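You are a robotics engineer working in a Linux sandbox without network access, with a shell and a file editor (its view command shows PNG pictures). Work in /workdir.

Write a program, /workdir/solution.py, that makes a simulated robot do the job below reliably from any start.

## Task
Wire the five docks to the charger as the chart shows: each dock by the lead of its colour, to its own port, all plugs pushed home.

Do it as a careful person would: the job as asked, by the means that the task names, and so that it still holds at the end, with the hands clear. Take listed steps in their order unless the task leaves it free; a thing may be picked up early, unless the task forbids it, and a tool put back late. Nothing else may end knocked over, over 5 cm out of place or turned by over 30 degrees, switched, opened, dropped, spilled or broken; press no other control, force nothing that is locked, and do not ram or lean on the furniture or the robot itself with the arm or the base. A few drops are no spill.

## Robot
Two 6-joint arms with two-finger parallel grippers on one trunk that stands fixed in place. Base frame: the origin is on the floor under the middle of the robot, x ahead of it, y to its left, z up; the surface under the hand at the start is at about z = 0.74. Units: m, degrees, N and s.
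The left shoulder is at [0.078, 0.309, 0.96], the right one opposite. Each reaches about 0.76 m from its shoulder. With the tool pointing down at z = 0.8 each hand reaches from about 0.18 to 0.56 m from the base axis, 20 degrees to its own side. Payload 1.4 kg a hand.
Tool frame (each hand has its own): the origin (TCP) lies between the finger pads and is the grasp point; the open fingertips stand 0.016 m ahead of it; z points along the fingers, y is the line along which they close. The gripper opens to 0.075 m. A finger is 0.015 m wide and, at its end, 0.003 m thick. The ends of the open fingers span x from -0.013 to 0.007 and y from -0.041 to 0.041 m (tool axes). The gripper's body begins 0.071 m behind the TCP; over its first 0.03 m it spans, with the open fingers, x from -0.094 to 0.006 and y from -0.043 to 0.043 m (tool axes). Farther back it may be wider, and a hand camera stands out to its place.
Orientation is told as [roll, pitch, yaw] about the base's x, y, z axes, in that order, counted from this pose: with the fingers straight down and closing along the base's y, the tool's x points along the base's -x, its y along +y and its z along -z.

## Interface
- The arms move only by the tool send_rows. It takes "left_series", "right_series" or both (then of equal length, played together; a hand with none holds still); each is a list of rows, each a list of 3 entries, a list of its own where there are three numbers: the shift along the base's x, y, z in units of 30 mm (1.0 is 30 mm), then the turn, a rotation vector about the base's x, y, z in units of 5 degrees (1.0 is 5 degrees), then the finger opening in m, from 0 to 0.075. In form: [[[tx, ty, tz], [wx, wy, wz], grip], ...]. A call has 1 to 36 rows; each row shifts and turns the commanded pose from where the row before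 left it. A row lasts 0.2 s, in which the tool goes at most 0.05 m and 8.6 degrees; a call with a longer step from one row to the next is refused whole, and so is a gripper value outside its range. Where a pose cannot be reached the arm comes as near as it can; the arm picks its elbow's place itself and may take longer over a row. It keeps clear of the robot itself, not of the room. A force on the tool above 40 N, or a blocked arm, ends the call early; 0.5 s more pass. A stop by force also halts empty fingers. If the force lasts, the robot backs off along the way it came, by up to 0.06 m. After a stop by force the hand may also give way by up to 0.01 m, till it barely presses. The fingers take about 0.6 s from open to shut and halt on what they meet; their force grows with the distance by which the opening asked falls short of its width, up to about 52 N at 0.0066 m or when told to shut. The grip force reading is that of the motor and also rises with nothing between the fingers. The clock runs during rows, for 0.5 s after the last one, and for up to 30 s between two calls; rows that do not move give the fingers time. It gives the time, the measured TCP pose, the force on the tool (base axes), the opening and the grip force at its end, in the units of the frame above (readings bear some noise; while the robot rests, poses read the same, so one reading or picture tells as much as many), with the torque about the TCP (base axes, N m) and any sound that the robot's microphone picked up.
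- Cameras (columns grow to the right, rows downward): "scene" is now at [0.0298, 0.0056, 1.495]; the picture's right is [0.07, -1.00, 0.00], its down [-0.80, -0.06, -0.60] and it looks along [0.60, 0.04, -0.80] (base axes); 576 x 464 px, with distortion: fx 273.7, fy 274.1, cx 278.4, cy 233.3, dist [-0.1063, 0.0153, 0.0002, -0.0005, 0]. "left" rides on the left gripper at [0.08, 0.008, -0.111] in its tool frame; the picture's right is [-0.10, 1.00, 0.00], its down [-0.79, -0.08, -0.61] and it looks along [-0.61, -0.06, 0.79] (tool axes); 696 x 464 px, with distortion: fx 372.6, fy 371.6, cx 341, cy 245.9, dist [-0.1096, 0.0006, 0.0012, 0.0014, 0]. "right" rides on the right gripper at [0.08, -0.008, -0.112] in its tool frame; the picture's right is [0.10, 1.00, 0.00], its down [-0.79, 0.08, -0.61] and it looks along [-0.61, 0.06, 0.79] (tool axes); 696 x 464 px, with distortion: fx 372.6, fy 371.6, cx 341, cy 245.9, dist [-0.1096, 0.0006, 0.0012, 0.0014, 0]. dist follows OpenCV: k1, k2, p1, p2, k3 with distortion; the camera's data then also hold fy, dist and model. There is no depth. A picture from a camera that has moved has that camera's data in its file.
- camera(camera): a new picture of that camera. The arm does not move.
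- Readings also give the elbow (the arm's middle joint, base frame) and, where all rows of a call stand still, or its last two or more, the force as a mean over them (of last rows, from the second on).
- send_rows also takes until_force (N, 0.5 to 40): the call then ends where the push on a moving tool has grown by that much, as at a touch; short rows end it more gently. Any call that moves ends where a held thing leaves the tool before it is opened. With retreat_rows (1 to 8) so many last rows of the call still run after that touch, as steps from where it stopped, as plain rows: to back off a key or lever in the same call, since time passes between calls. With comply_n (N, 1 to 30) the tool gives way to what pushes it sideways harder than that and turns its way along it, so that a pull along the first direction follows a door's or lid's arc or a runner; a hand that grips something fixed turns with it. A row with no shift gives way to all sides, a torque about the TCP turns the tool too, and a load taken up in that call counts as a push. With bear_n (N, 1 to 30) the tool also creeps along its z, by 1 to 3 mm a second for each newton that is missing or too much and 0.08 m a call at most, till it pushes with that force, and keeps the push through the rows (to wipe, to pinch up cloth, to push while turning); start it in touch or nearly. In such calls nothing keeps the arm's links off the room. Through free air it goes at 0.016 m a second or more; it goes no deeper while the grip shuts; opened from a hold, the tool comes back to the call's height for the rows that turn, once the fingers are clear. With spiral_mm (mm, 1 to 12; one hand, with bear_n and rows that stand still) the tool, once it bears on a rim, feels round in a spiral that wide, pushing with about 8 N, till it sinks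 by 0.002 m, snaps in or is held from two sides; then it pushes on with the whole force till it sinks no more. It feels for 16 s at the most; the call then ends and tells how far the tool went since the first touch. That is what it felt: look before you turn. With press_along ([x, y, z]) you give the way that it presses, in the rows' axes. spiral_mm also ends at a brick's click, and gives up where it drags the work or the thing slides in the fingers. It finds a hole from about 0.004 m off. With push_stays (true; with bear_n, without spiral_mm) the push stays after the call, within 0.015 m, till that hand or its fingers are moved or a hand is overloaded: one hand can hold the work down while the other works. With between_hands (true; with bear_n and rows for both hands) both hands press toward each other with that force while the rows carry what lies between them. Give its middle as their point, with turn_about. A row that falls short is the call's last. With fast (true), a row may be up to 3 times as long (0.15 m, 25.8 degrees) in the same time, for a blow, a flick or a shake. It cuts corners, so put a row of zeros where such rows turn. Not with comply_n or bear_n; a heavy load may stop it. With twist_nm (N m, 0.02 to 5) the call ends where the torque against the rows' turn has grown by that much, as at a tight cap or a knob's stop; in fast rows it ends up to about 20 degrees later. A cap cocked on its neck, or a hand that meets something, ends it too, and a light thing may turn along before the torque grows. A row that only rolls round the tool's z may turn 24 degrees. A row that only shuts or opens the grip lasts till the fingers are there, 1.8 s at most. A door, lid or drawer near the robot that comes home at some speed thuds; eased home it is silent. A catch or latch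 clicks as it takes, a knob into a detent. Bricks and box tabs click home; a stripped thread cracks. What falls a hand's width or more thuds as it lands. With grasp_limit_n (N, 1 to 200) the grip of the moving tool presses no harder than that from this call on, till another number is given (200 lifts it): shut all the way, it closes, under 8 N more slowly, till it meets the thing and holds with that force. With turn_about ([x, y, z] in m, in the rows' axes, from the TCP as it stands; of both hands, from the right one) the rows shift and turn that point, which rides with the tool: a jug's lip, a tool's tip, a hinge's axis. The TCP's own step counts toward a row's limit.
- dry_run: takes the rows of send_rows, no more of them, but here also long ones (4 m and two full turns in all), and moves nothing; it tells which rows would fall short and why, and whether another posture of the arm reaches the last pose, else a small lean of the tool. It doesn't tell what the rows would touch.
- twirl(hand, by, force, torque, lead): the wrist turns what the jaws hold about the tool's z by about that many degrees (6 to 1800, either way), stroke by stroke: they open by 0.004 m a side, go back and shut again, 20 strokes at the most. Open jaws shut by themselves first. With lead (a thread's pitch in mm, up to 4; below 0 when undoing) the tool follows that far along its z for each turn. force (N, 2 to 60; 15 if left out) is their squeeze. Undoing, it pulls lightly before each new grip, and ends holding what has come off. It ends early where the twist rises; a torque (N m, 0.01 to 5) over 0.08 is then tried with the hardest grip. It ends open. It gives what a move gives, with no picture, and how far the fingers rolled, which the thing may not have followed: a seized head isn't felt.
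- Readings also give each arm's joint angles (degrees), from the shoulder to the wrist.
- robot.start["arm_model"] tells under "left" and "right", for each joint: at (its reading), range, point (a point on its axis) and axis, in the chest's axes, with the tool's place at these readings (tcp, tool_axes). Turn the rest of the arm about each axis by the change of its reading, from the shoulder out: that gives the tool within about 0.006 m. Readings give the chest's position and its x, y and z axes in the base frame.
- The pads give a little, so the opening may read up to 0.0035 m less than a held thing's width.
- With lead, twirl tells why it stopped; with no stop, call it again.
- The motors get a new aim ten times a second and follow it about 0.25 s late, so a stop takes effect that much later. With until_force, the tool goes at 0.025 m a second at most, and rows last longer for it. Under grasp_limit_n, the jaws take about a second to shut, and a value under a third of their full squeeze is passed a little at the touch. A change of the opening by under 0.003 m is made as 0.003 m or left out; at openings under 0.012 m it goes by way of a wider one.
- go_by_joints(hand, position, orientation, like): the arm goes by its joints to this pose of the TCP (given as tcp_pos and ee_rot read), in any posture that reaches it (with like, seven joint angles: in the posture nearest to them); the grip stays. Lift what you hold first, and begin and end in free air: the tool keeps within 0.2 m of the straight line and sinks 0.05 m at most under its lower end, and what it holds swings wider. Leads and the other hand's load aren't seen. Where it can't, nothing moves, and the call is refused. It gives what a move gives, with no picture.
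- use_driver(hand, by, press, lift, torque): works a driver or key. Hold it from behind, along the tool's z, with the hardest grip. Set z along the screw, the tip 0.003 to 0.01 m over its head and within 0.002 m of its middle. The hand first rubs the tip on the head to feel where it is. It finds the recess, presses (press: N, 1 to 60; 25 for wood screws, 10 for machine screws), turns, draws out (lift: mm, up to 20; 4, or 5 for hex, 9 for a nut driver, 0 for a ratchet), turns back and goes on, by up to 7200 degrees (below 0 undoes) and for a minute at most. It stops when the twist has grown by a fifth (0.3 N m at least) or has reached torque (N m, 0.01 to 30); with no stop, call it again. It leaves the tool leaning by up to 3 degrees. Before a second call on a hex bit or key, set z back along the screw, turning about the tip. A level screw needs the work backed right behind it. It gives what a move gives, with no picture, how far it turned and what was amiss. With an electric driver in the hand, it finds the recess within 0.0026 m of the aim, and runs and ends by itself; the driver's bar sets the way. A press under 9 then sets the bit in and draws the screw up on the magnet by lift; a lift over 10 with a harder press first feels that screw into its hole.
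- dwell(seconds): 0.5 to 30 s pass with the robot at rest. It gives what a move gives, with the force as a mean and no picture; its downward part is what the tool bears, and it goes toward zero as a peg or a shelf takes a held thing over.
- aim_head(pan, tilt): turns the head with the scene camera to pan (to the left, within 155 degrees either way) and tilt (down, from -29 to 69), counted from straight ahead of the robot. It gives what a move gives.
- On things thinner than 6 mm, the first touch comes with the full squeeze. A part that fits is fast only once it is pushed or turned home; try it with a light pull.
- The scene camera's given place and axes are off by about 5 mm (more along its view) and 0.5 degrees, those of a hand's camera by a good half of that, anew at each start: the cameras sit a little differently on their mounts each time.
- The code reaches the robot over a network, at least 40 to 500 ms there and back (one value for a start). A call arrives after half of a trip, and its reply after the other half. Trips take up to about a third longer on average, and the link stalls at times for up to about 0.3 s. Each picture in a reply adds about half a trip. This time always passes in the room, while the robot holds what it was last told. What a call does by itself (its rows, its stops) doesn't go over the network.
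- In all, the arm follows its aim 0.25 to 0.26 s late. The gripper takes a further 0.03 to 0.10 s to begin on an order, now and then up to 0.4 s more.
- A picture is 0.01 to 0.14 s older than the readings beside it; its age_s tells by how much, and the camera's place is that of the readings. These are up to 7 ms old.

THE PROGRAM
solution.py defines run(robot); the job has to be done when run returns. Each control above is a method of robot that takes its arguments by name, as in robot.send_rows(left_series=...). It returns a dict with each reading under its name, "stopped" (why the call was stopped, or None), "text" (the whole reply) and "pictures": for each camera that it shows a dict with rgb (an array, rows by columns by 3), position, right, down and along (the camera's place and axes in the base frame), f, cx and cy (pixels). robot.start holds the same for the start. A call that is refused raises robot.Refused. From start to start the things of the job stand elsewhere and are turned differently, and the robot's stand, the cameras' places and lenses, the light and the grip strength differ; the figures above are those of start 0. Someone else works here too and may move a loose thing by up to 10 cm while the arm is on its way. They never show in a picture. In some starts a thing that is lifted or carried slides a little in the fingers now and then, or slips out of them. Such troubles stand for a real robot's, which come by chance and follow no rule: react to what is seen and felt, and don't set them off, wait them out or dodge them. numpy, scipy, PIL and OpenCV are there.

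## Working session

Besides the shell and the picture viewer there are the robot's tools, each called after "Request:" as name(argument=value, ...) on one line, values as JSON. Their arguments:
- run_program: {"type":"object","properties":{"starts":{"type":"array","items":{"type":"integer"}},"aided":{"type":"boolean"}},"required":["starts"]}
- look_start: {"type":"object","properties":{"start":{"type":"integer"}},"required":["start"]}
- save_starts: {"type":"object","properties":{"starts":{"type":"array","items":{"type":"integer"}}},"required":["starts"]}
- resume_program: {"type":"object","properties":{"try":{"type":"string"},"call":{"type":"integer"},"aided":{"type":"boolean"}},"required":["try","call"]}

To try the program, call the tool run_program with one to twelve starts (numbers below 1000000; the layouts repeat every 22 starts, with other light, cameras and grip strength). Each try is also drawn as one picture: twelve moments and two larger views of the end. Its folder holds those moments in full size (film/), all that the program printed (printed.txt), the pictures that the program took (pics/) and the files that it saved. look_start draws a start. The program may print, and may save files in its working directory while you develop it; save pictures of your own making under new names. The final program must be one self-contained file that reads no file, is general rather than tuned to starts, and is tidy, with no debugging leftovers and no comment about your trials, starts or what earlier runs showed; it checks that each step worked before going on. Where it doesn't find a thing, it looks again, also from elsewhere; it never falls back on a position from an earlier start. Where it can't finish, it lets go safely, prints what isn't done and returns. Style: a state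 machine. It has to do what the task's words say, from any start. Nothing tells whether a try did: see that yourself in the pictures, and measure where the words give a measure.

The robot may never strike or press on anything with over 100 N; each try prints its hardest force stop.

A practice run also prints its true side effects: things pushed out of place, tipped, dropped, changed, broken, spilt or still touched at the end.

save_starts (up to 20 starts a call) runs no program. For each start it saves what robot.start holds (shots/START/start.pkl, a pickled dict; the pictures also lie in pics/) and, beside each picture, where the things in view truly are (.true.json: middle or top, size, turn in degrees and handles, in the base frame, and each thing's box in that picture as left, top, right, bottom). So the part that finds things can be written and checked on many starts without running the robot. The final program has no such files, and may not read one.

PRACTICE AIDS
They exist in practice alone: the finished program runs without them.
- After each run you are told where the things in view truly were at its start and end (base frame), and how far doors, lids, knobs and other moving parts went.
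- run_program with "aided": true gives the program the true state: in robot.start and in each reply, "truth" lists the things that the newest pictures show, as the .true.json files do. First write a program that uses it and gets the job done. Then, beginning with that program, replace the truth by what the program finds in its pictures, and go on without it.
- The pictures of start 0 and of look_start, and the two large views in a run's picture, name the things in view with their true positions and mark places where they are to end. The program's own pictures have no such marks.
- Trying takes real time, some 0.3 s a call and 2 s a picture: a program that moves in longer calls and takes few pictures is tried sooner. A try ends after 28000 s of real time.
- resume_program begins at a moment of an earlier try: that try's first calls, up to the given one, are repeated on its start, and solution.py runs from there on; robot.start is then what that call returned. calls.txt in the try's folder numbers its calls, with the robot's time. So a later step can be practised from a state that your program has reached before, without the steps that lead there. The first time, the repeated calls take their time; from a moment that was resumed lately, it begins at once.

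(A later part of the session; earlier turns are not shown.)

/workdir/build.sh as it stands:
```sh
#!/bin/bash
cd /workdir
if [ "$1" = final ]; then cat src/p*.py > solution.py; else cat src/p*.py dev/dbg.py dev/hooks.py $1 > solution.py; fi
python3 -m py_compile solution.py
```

View /workdir/tmp/a.png

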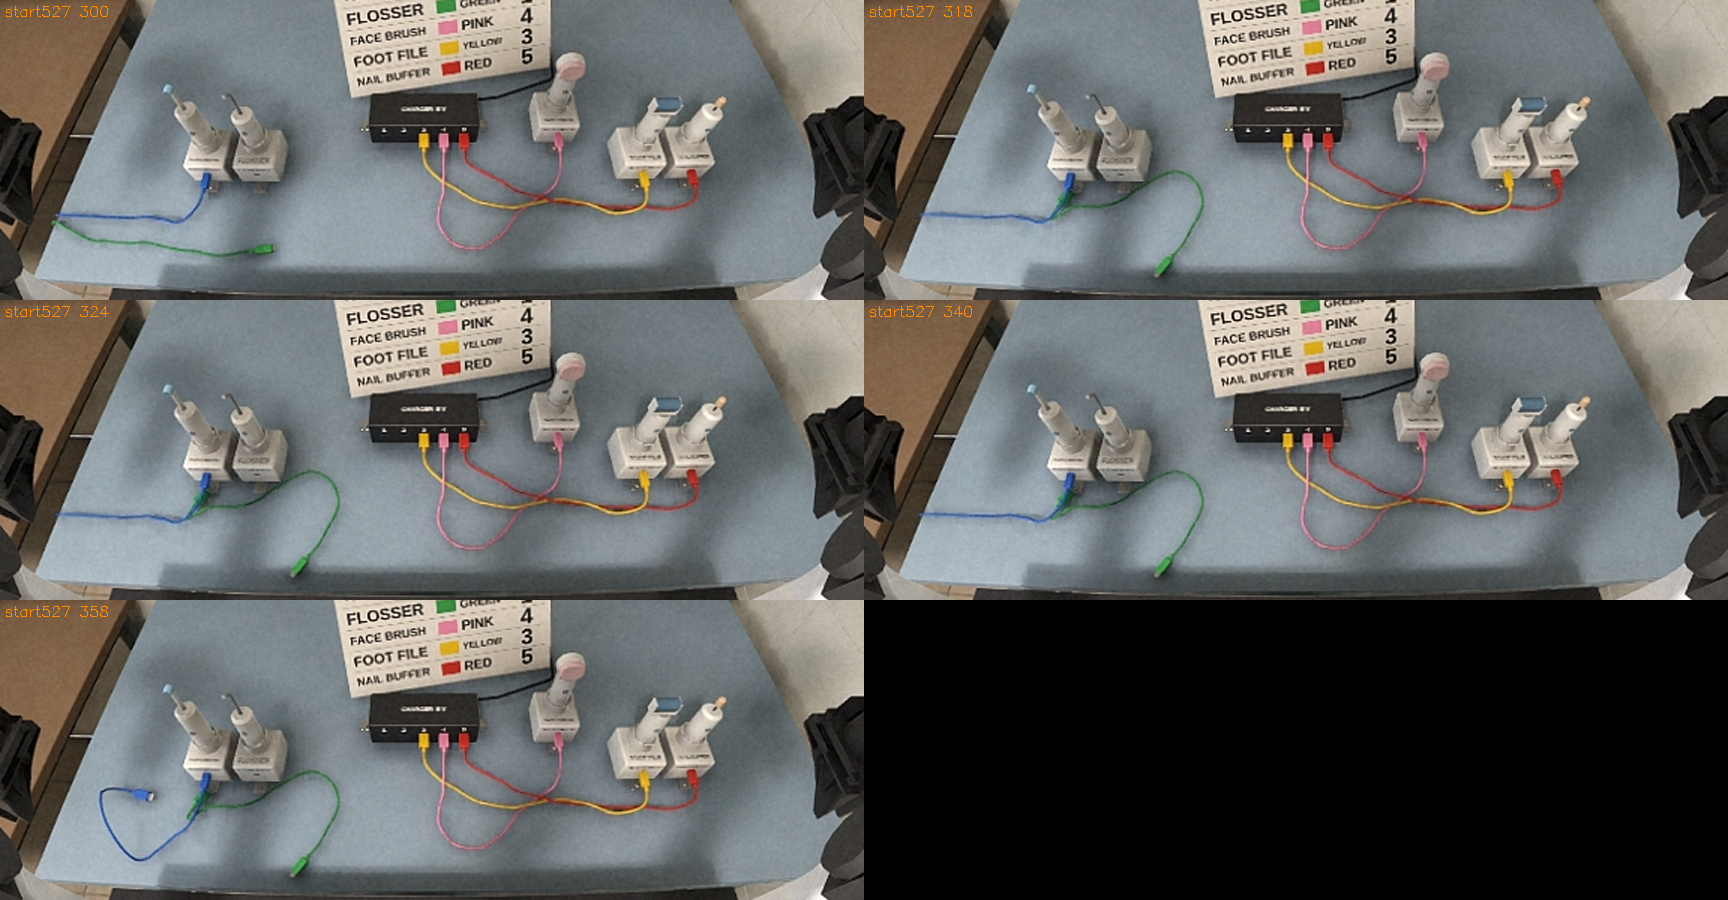

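```bash
cd /workdir && cat src/p1_core.py src/p2_arm.py
```

```text
import itertools

import cv2
import numpy as np
from scipy import ndimage
from scipy.optimize import least_squares, lsq_linear
from scipy.spatial.transform import Rotation

# ----------------------------------------------------------------------------
# Geometry. Lengths in metres, angles in radians, z up, x into the sockets.
# ----------------------------------------------------------------------------

DEG = np.pi / 180
EX, EY, EZ = np.eye(3)
TABLE = 0.74
SIDES = ("left", "right")


class Setback(Exception):
    """A step did not work; the state machine decides what to try next."""


def turn(axis, angle):
    """Rotation matrices about the x, y or z axis (0, 1, 2)."""
    angle = np.asarray(angle, float)
    i, j = (axis + 1) % 3, (axis + 2) % 3
    m = np.zeros(angle.shape + (3, 3))
    m[..., axis, axis] = 1
    m[..., i, i] = m[..., j, j] = np.cos(angle)
    m[..., j, i] = np.sin(angle)
    m[..., i, j] = -m[..., j, i]
    return m


def tool_axes(yaw, pitch, roll=0.0):
    """Tool axes with the fingers pitched forward from straight down."""
    return turn(2, yaw) @ turn(0, roll) @ turn(1, np.pi - np.asarray(pitch))


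def spin(vector):
    return Rotation.from_rotvec(vector).as_matrix()


def spin_between(new, old):
    return Rotation.from_matrix(new @ np.swapaxes(old, -1, -2)).as_rotvec()


def apply(axes, vector):
    return (axes @ np.asarray(vector, float)[..., None])[..., 0]


def wrap(angle):
    return (angle + np.pi) % (2 * np.pi) - np.pi


def length(vector):
    return np.linalg.norm(vector, axis=-1)


def bearing(vector):
    return np.arctan2(vector[..., 1], vector[..., 0])


class Linkage:
    """Kinematics of one arm: a base turn, three parallel joints and a wrist."""

    def __init__(self, model, chest):
        used = [0, 1, 3, 4, 5, 6]
        points = np.array(model["point"])[used] + chest
        tcp = np.array(model["tcp"]) + chest
        self.start = tcp, Rotation.from_matrix(np.transpose(model["tool_axes"])).as_matrix()
        fingers = self.start[1][:, 2]
        wrist = points[5] + fingers * ((points[4] - points[5]) @ fingers)
        self.base = np.r_[points[0, :2], points[1, 2]]
        chain = np.vstack([points[1:4], wrist]) - self.base
        self.shoulder = length(chain[0])
        self.links = length(np.diff(chain, axis=0))
        self.tool = (tcp - wrist) @ self.start[1]
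        self.limits = np.tile([-np.pi, np.pi], (6, 1))
        q = self.inverse(*self.start)[0]
        sense = np.sign((self.forward(q)[3] * np.array(model["axis"])[used]).sum(1))
        room = (np.array(model["range"]) - np.array(model["at"])[:, None])[used] * DEG
        self.limits = np.sort(q[:, None] + sense[:, None] * room, 1)

    def forward(self, q):
        """TCP, tool axes, and the joints' points and axes."""
        slopes = np.cumsum(q[..., 1:4], -1)
        yaw = turn(2, q[..., 0])
        out, across = yaw[..., 0], yaw[..., 1]
        points = [self.base + 0 * out, self.base + self.shoulder * out]
        for k, link in enumerate(self.links):
            slope = slopes[..., k, None]
            points.append(points[-1] + link * (np.sin(slope) * out + np.cos(slope) * EZ))
        wrist = yaw @ turn(1, slopes[..., 2])
        axes = wrist @ turn(0, q[..., 4] - np.pi / 2) @ turn(2, q[..., 5])
        hinges = [EZ + 0 * out, across, across, across, wrist[..., 0], axes[..., 2]]
        return (points[-1] + axes @ self.tool, axes,
                np.stack(points + points[-1:], -2), np.stack(hinges, -2))

    def inverse(self, tcp, axes):
        """Joint angles and their margin to the limits (below zero: out of reach)."""
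        wrist = tcp - axes @ self.tool - self.base
        q1 = bearing(wrist)
        m = turn(2, -q1) @ axes
        slope = np.arctan2(m[..., 0, 2], m[..., 2, 2]) % (2 * np.pi)
        upper, fore, hand = self.links
        r = length(wrist[..., :2]) - self.shoulder - hand * np.sin(slope)
        z = wrist[..., 2] - hand * np.cos(slope)
        cosine = (r * r + z * z - upper ** 2 - fore ** 2) / (2 * upper * fore)
        q3 = np.arccos(np.clip(cosine, -1, 1))
        q2 = np.arctan2(r, z) - np.arctan2(fore * np.sin(q3), upper + fore * np.cos(q3))
        q5 = np.pi / 2 - np.arcsin(np.clip(m[..., 1, 2], -1, 1))
        q6 = np.arctan2(m[..., 1, 0], m[..., 1, 1])
        q = np.stack(np.broadcast_arrays(q1, q2, q3, slope - q2 - q3, q5, q6), -1)
        margin = np.minimum(q - self.limits[:, 0], self.limits[:, 1] - q).min(-1)
        return q, np.minimum(margin, q3 - 15 * DEG)

    def weight_torque(self, q):
        """Rough torque of the arm's own weight at each joint."""
        _, axes, points, hinges = self.forward(q)
        centres = np.concatenate([(points[..., 1:4, :] + points[..., 2:5, :]) / 2,
                                  points[..., 5:, :] + axes[..., None, :, 2] * 0.035,
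                                  points[..., 5:, :] + axes[..., None, :, 2] * 0.095], -2)
        weights = -9.81 * np.array([1.5, 1.0, 0.45, 0.4, 0.7]) * np.triu(np.ones((6, 5)), -1)
        levers = weights @ centres - weights.sum(1)[:, None] * points
        return (np.cross(levers, EZ) * hinges).sum(-1)


class Friction:
    """Learns how far each soft joint trails its command, by direction and load."""

    PRIOR = DEG * np.array([[0, 0, .35, 0], [.3, -.05, .3, .105], [-.1, 0, .25, .11],
                            [.3, -.5, .45, .35], [0, -.7, .6, .35], [0, 0, .55, 0]])
    DOUBT = DEG * np.array([[.08, 0, .08, 0], [.3, .04, .15, .02], [.3, .05, .15, .02],
                            [.5, .5, .15, .15], [.15, .5, .12, .15], [.1, 0, .12, 0]])

    def __init__(self):
        self.terms = self.PRIOR.copy()
        self.doubt = np.array([np.diag(d ** 2) for d in self.DOUBT])

    @staticmethod
    def features(load, way):
        return np.stack(np.broadcast_arrays(1.0, load, way, way * abs(load)), -1)

    def lag(self, load, way):
        return (self.features(load, way) * self.terms).sum(-1)

    def learn(self, load, way, lag, travel):
        drift = (0.03 * DEG) ** 2 * (1 + min(travel / (3 * DEG), 12))
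        for j in np.nonzero(way)[0]:
            f = self.features(load[j], way[j])
            self.doubt[j] += np.diag([drift, 0, drift / 3, 0])
            spread = self.doubt[j] @ f
            gain = spread / (f @ spread + (0.1 * DEG) ** 2)
            self.terms[j] += gain * np.clip(lag[j] - f @ self.terms[j], -0.8 * DEG, 0.8 * DEG)
            self.doubt[j] -= np.outer(gain, spread)


class View:
    """One picture with its lens and the place it was taken from."""

    def __init__(self, picture):
        self.rgb = np.asarray(picture["rgb"])
        self.lens = np.array([[picture["f"], 0, picture["cx"]],
                              [0, picture.get("fy", picture["f"]), picture["cy"]], [0, 0, 1.0]])
        self.dist = np.array(picture.get("dist", np.zeros(5)), float)
        axes = np.transpose([picture["right"], picture["down"], picture["along"]])
        self.told = np.array(picture["position"], float), Rotation.from_matrix(axes).as_matrix()
        self.origin, self.axes = self.told

    def pixels(self, local):
        """Pixels of points in camera axes; points well out of view land far outside."""
        depth = np.maximum(local[..., 2], 1e-4)
        x, y = local[..., 0] / depth, local[..., 1] / depth
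        r = np.minimum(x * x + y * y, 2.5)
        k1, k2, p1, p2, k3 = self.dist
        gain = 1 + r * (k1 + r * (k2 + r * k3))
        x0, y0 = np.clip(x, -2, 2), np.clip(y, -2, 2)
        bent = np.stack([x * gain + 2 * p1 * x0 * y0 + p2 * (r + 2 * x0 * x0),
                         y * gain + 2 * p2 * x0 * y0 + p1 * (r + 2 * y0 * y0)], -1)
        return bent * np.diag(self.lens)[:2] + self.lens[:2, 2]

    def project(self, points):
        return self.pixels((points - self.origin) @ self.axes)

    def sees(self, points, border=0):
        uv = self.project(points)
        return ((uv >= border) & (uv <= np.array(self.rgb.shape[1::-1]) - 1 - border)).all(-1)

    def rays(self, uv):
        uv = np.asarray(uv, float)
        flat = cv2.undistortPointsIter(uv.reshape(-1, 1, 2), self.lens, self.dist, None, None,
                                       (cv2.TERM_CRITERIA_COUNT, 25, 0)).reshape(uv.shape)
        return np.concatenate([flat, np.ones(uv.shape[:-1] + (1,))], -1) @ self.axes.T

    def on_plane(self, uv, axis, value):
        rays = self.rays(uv)
        return self.origin + rays * ((value - self.origin[axis]) / rays[..., axis])[..., None]

    def sample(self, image, points, smooth=cv2.INTER_LINEAR):
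        """The image at a grid of points in space; zero where they are out of view."""
        uv = np.clip(self.project(points), -1e4, 1e4).astype(np.float32)
        return cv2.remap(image, uv[..., 0], uv[..., 1], smooth)


# ----------------------------------------------------------------------------
# One arm: where its hand truly is, and how to move it in spite of soft joints.
# ----------------------------------------------------------------------------

OPEN = 0.075
OFFSET, SHIFT, MOUNT_TURN, MOUNT_SHIFT, PLAY, SAG = (
    slice(0, 6), slice(6, 9), slice(9, 12), slice(12, 15), slice(15, 21), slice(21, 27))
MODEL_PRIOR = np.r_[np.zeros(15), DEG * np.array([.22, .06, .03, 0, .1, 0]),
                    0, .0015, .002, .006, .002, 0]
MODEL_DOUBT = np.r_[DEG * np.array([1, 1.5, 1.5, 4, 4, 4]), [.03] * 3, [.5 * DEG] * 3, [.003] * 3,
                    DEG * np.array([.08, .05, .04, .04, .08, .04]),
                    1e-5, .0007, .001, .002, .002, 1e-5]
SOFTNESS = np.array([.0135, .014, .015, .107, .105, .1])    # radians per newton metre
PLAY_WIDTH = 0.2 * DEG


class Arm:
    def __init__(self, robot, side):
        self.robot, self.side = robot, side
        chest = np.array([0, 0, round(robot.start["chest position"][2], 3)])
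        self.linkage = Linkage(robot.start["arm_model"][side], chest)
        self.friction = Friction()
        self.model = MODEL_PRIOR.copy()
        tcp, axes = self.linkage.start
        origin, camera = View(robot.start["pictures"][side]).told
        self.mount = (origin - tcp) @ axes, axes.T @ camera
        self.q = self.command = self.linkage.inverse(tcp, axes)[0]
        self.slack = np.zeros(6)
        self.grip = OPEN
        self.reply = robot.start
        self.heard = []
        self.adrift = False

    # -- the calibrated model

    def true_pose(self, q, slack, model=None, load=None):
        model = self.model if model is None else model
        load = self.linkage.weight_torque(q) if load is None else load
        tcp, axes, _, _ = self.linkage.forward(
            q + model[OFFSET] - model[PLAY] * slack + model[SAG] * load)
        return tcp + model[SHIFT], axes

    def camera_in_tool(self, model=None):
        model = self.model if model is None else model
        return self.mount[0] + model[MOUNT_SHIFT], spin(model[MOUNT_TURN]) @ self.mount[1]

    def camera_pose(self, tcp, axes, model=None):
        origin, camera = self.camera_in_tool(model)
        return tcp + axes @ origin, axes @ camera

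    def joints_for(self, tcp, axes):
        """Motor angles (play left aside) for a true pose, and their margin."""
        q, margin = self.linkage.inverse(tcp - self.model[SHIFT], axes)
        motors = q - self.model[OFFSET] - self.model[SAG] * self.linkage.weight_torque(q)
        limits = self.linkage.limits
        return motors, np.minimum(margin, np.minimum(motors - limits[:, 0], limits[:, 1] - motors).min(-1))

    @property
    def pose(self):
        return self.true_pose(self.q, self.slack)

    @property
    def width(self):
        return self.reply[self.side + "_width"]

    def look(self):
        view = View(self.robot.camera(camera=self.side)["pictures"][self.side])
        axes = view.told[1] @ self.mount[1].T
        self.note(self.linkage.inverse(view.told[0] - axes @ self.mount[0], axes)[0])
        view.arm, view.q, view.slack, view.width = self, self.q, self.slack, self.width
        return self.place(view)

    def place(self, view):
        view.tool = self.true_pose(view.q, view.slack)
        view.origin, view.axes = self.camera_pose(*view.tool)
        return view

    # -- moving

    def note(self, q):
        self.slack = np.clip(self.slack + (q - self.q) / PLAY_WIDTH, -1, 1)
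        self.q = q

    def read(self, reply):
        self.reply = reply
        axes = Rotation.from_euler("xyz", reply[self.side + "_ee_rot"], degrees=True).as_matrix()
        self.note(self.linkage.inverse(np.array(reply[self.side + "_tcp_pos"]), axes @ turn(1, np.pi))[0])

    def send(self, commands, hold):
        """Plays joint commands as rows; returns why the robot stopped, or None."""
        commands = np.vstack([self.command, commands])
        tcp, axes, _, _ = self.linkage.forward(commands)
        rows = []
        for k in range(1, len(commands)):
            shift, twist = tcp[k] - tcp[k - 1], spin_between(axes[k], axes[k - 1]) / DEG
            n = int(max(length(shift) / 0.049, length(twist) / 8.5)) + 1
            rows += [[(shift / 0.03 / n).tolist(), (twist / 5 / n).tolist(), self.grip]] * n
        rows += [[[0, 0, 0], [0, 0, 0], self.grip]] * hold
        self.command = commands[-1]
        for part in np.array_split(np.arange(len(rows)), (len(rows) + 35) // 36):
            reply = self.robot.send_rows(**{self.side + "_series": [rows[k] for k in part]})
            self.adrift |= bool(reply["stopped"]) or "out of reach" in reply["text"]
            if reply.get("heard"):
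                self.heard.append(str(reply["heard"]))
            if reply["stopped"]:
                break
        return reply

    def follow(self, tcp, axes, force=None, hold=2, free=True):
        """Follows true poses, one a row, leading each joint by its friction.

        force: one push per row (newtons, base axes) and the point where it acts.
        """
        links, margin = self.joints_for(tcp, axes)
        if margin.min() < 0.5 * DEG:
            raise Setback("a pose is out of reach")
        loads = self.linkage.weight_torque(links)
        play = self.model[PLAY]
        start = self.q
        target, link = self.q.copy(), self.q - play * self.slack
        middle = self.friction.lag(loads[0], 0)
        lead = np.clip((self.command - self.q - middle) / (self.friction.lag(loads[0], 1) - middle), -.6, .6)
        way, turned, commands = np.zeros(6), self.q.copy(), []
        for wanted, load in zip(links, loads):
            moves = abs(wanted - link) > np.where(np.sign(wanted - link) == way, 0, 0.08 * DEG)
            new_way = np.where(moves, np.sign(wanted - link), way)
            turned = np.where(new_way != way, target, turned)
            link = np.where(moves, wanted, link)
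            target = np.where(moves, wanted + play * new_way, target)
            way = new_way
            commands.append(target + self.friction.lag(load, np.where(way != 0, way, lead * 0.5)))
        commands = np.array(commands)
        if force is not None:
            pushes, point = force
            _, _, points, hinges = self.linkage.forward(links)
            levers = np.cross(hinges, point - self.model[SHIFT] - points)
            commands += apply(levers, pushes) * SOFTNESS
        reply = self.send(commands, hold)
        self.note(turned)
        self.read(reply)
        if reply["stopped"]:
            self.command = self.q.copy()
        elif free and force is None and hold >= 2 and not self.adrift:
            settled = (self.q - turned) * way > 0.7 * DEG
            self.friction.learn(loads[-1], way * settled, self.command - self.q, length(self.q - start))
        return reply["stopped"]

    def settle(self):
        """In free air after a stop: makes the robot's command known again."""
        if self.adrift:
            reply, q = self.reply, self.q
            self.read(self.robot.go_by_joints(
                hand=self.side, position=list(reply[self.side + "_tcp_pos"]),
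                orientation=list(reply[self.side + "_ee_rot"]), like=list(reply[self.side + "_joint angles"])))
            self.command, self.adrift = q, False

    @staticmethod
    def sweep(poses, step, twist, ease=True):
        """Rows through a list of poses, slowing down at the end."""
        legs = [(a, b[0] - a[0], spin_between(b[1], a[1])) for a, b in zip(poses, poses[1:])]
        spans = np.array([max(length(d) / step, length(w) / twist, 1e-6) for _, d, w in legs])
        total = spans.sum()
        tail = [gap for gap in (0.85, 0.3, 0.08) if gap < total * 0.8] if ease else []
        run = total - (tail[0] if tail else 0)
        marks = np.r_[np.linspace(0, run, int(np.ceil(run)) + 1)[1:], total - np.array(tail[1:] + [0] * bool(tail))]
        tcp, axes = [], []
        for mark in marks:
            k = min(np.searchsorted(np.cumsum(spans), mark - 1e-9), len(legs) - 1)
            (p, a), d, w = legs[k]
            part = (mark - spans[:k].sum()) / spans[k]
            tcp.append(p + d * part)
            axes.append(spin(w * part) @ a)
        return np.array(tcp), np.array(axes)

    def move(self, *poses, step=0.03, twist=6.5 * DEG, hold=2, free=True):
        self.travel(*self.sweep([self.pose, *poses], step, twist), hold=hold, free=free)

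    def travel(self, tcp, axes, **options):
        stop = self.follow(tcp, axes, **options)
        if stop:
            raise Setback(f"the {self.side} arm stopped: {stop}")

    def rise(self, height):
        """Lifts the hand from wherever it is, as straight as the joints' limits allow."""
        q, commands = self.q, []
        for _ in range(4):
            tcp, _, points, hinges = self.linkage.forward(q)
            rates = np.hstack([np.cross(hinges, tcp - points), 0.05 * hinges]).T
            room = (self.linkage.limits - q[:, None]) * 0.5 + [0.2 * DEG, -0.2 * DEG]
            q = q + lsq_linear(rates, np.r_[EZ * height / 4, 0, 0, 0], room.clip(-8 * DEG, 8 * DEG).T).x
            commands.append(q + self.friction.lag(self.linkage.weight_torque(q), np.sign(q - self.q)))
        reply = self.send(np.array(commands), 2)
        self.read(reply)
        if reply["stopped"]:
            self.command = self.q.copy()

    def set_grip(self, opening, rows=3):
        self.grip = float(np.clip(opening, 0, OPEN))
        reply = self.send(np.empty((0, 6)), rows)
        self.read(reply)
        if reply["stopped"]:
            self.command = self.q.copy()
```

```bash
cd /workdir && ./build.sh && awk 'length>120' src/*.py; rm -rf tmp/src_077; cp -r src tmp/src_077
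```

```text
(no output)
```

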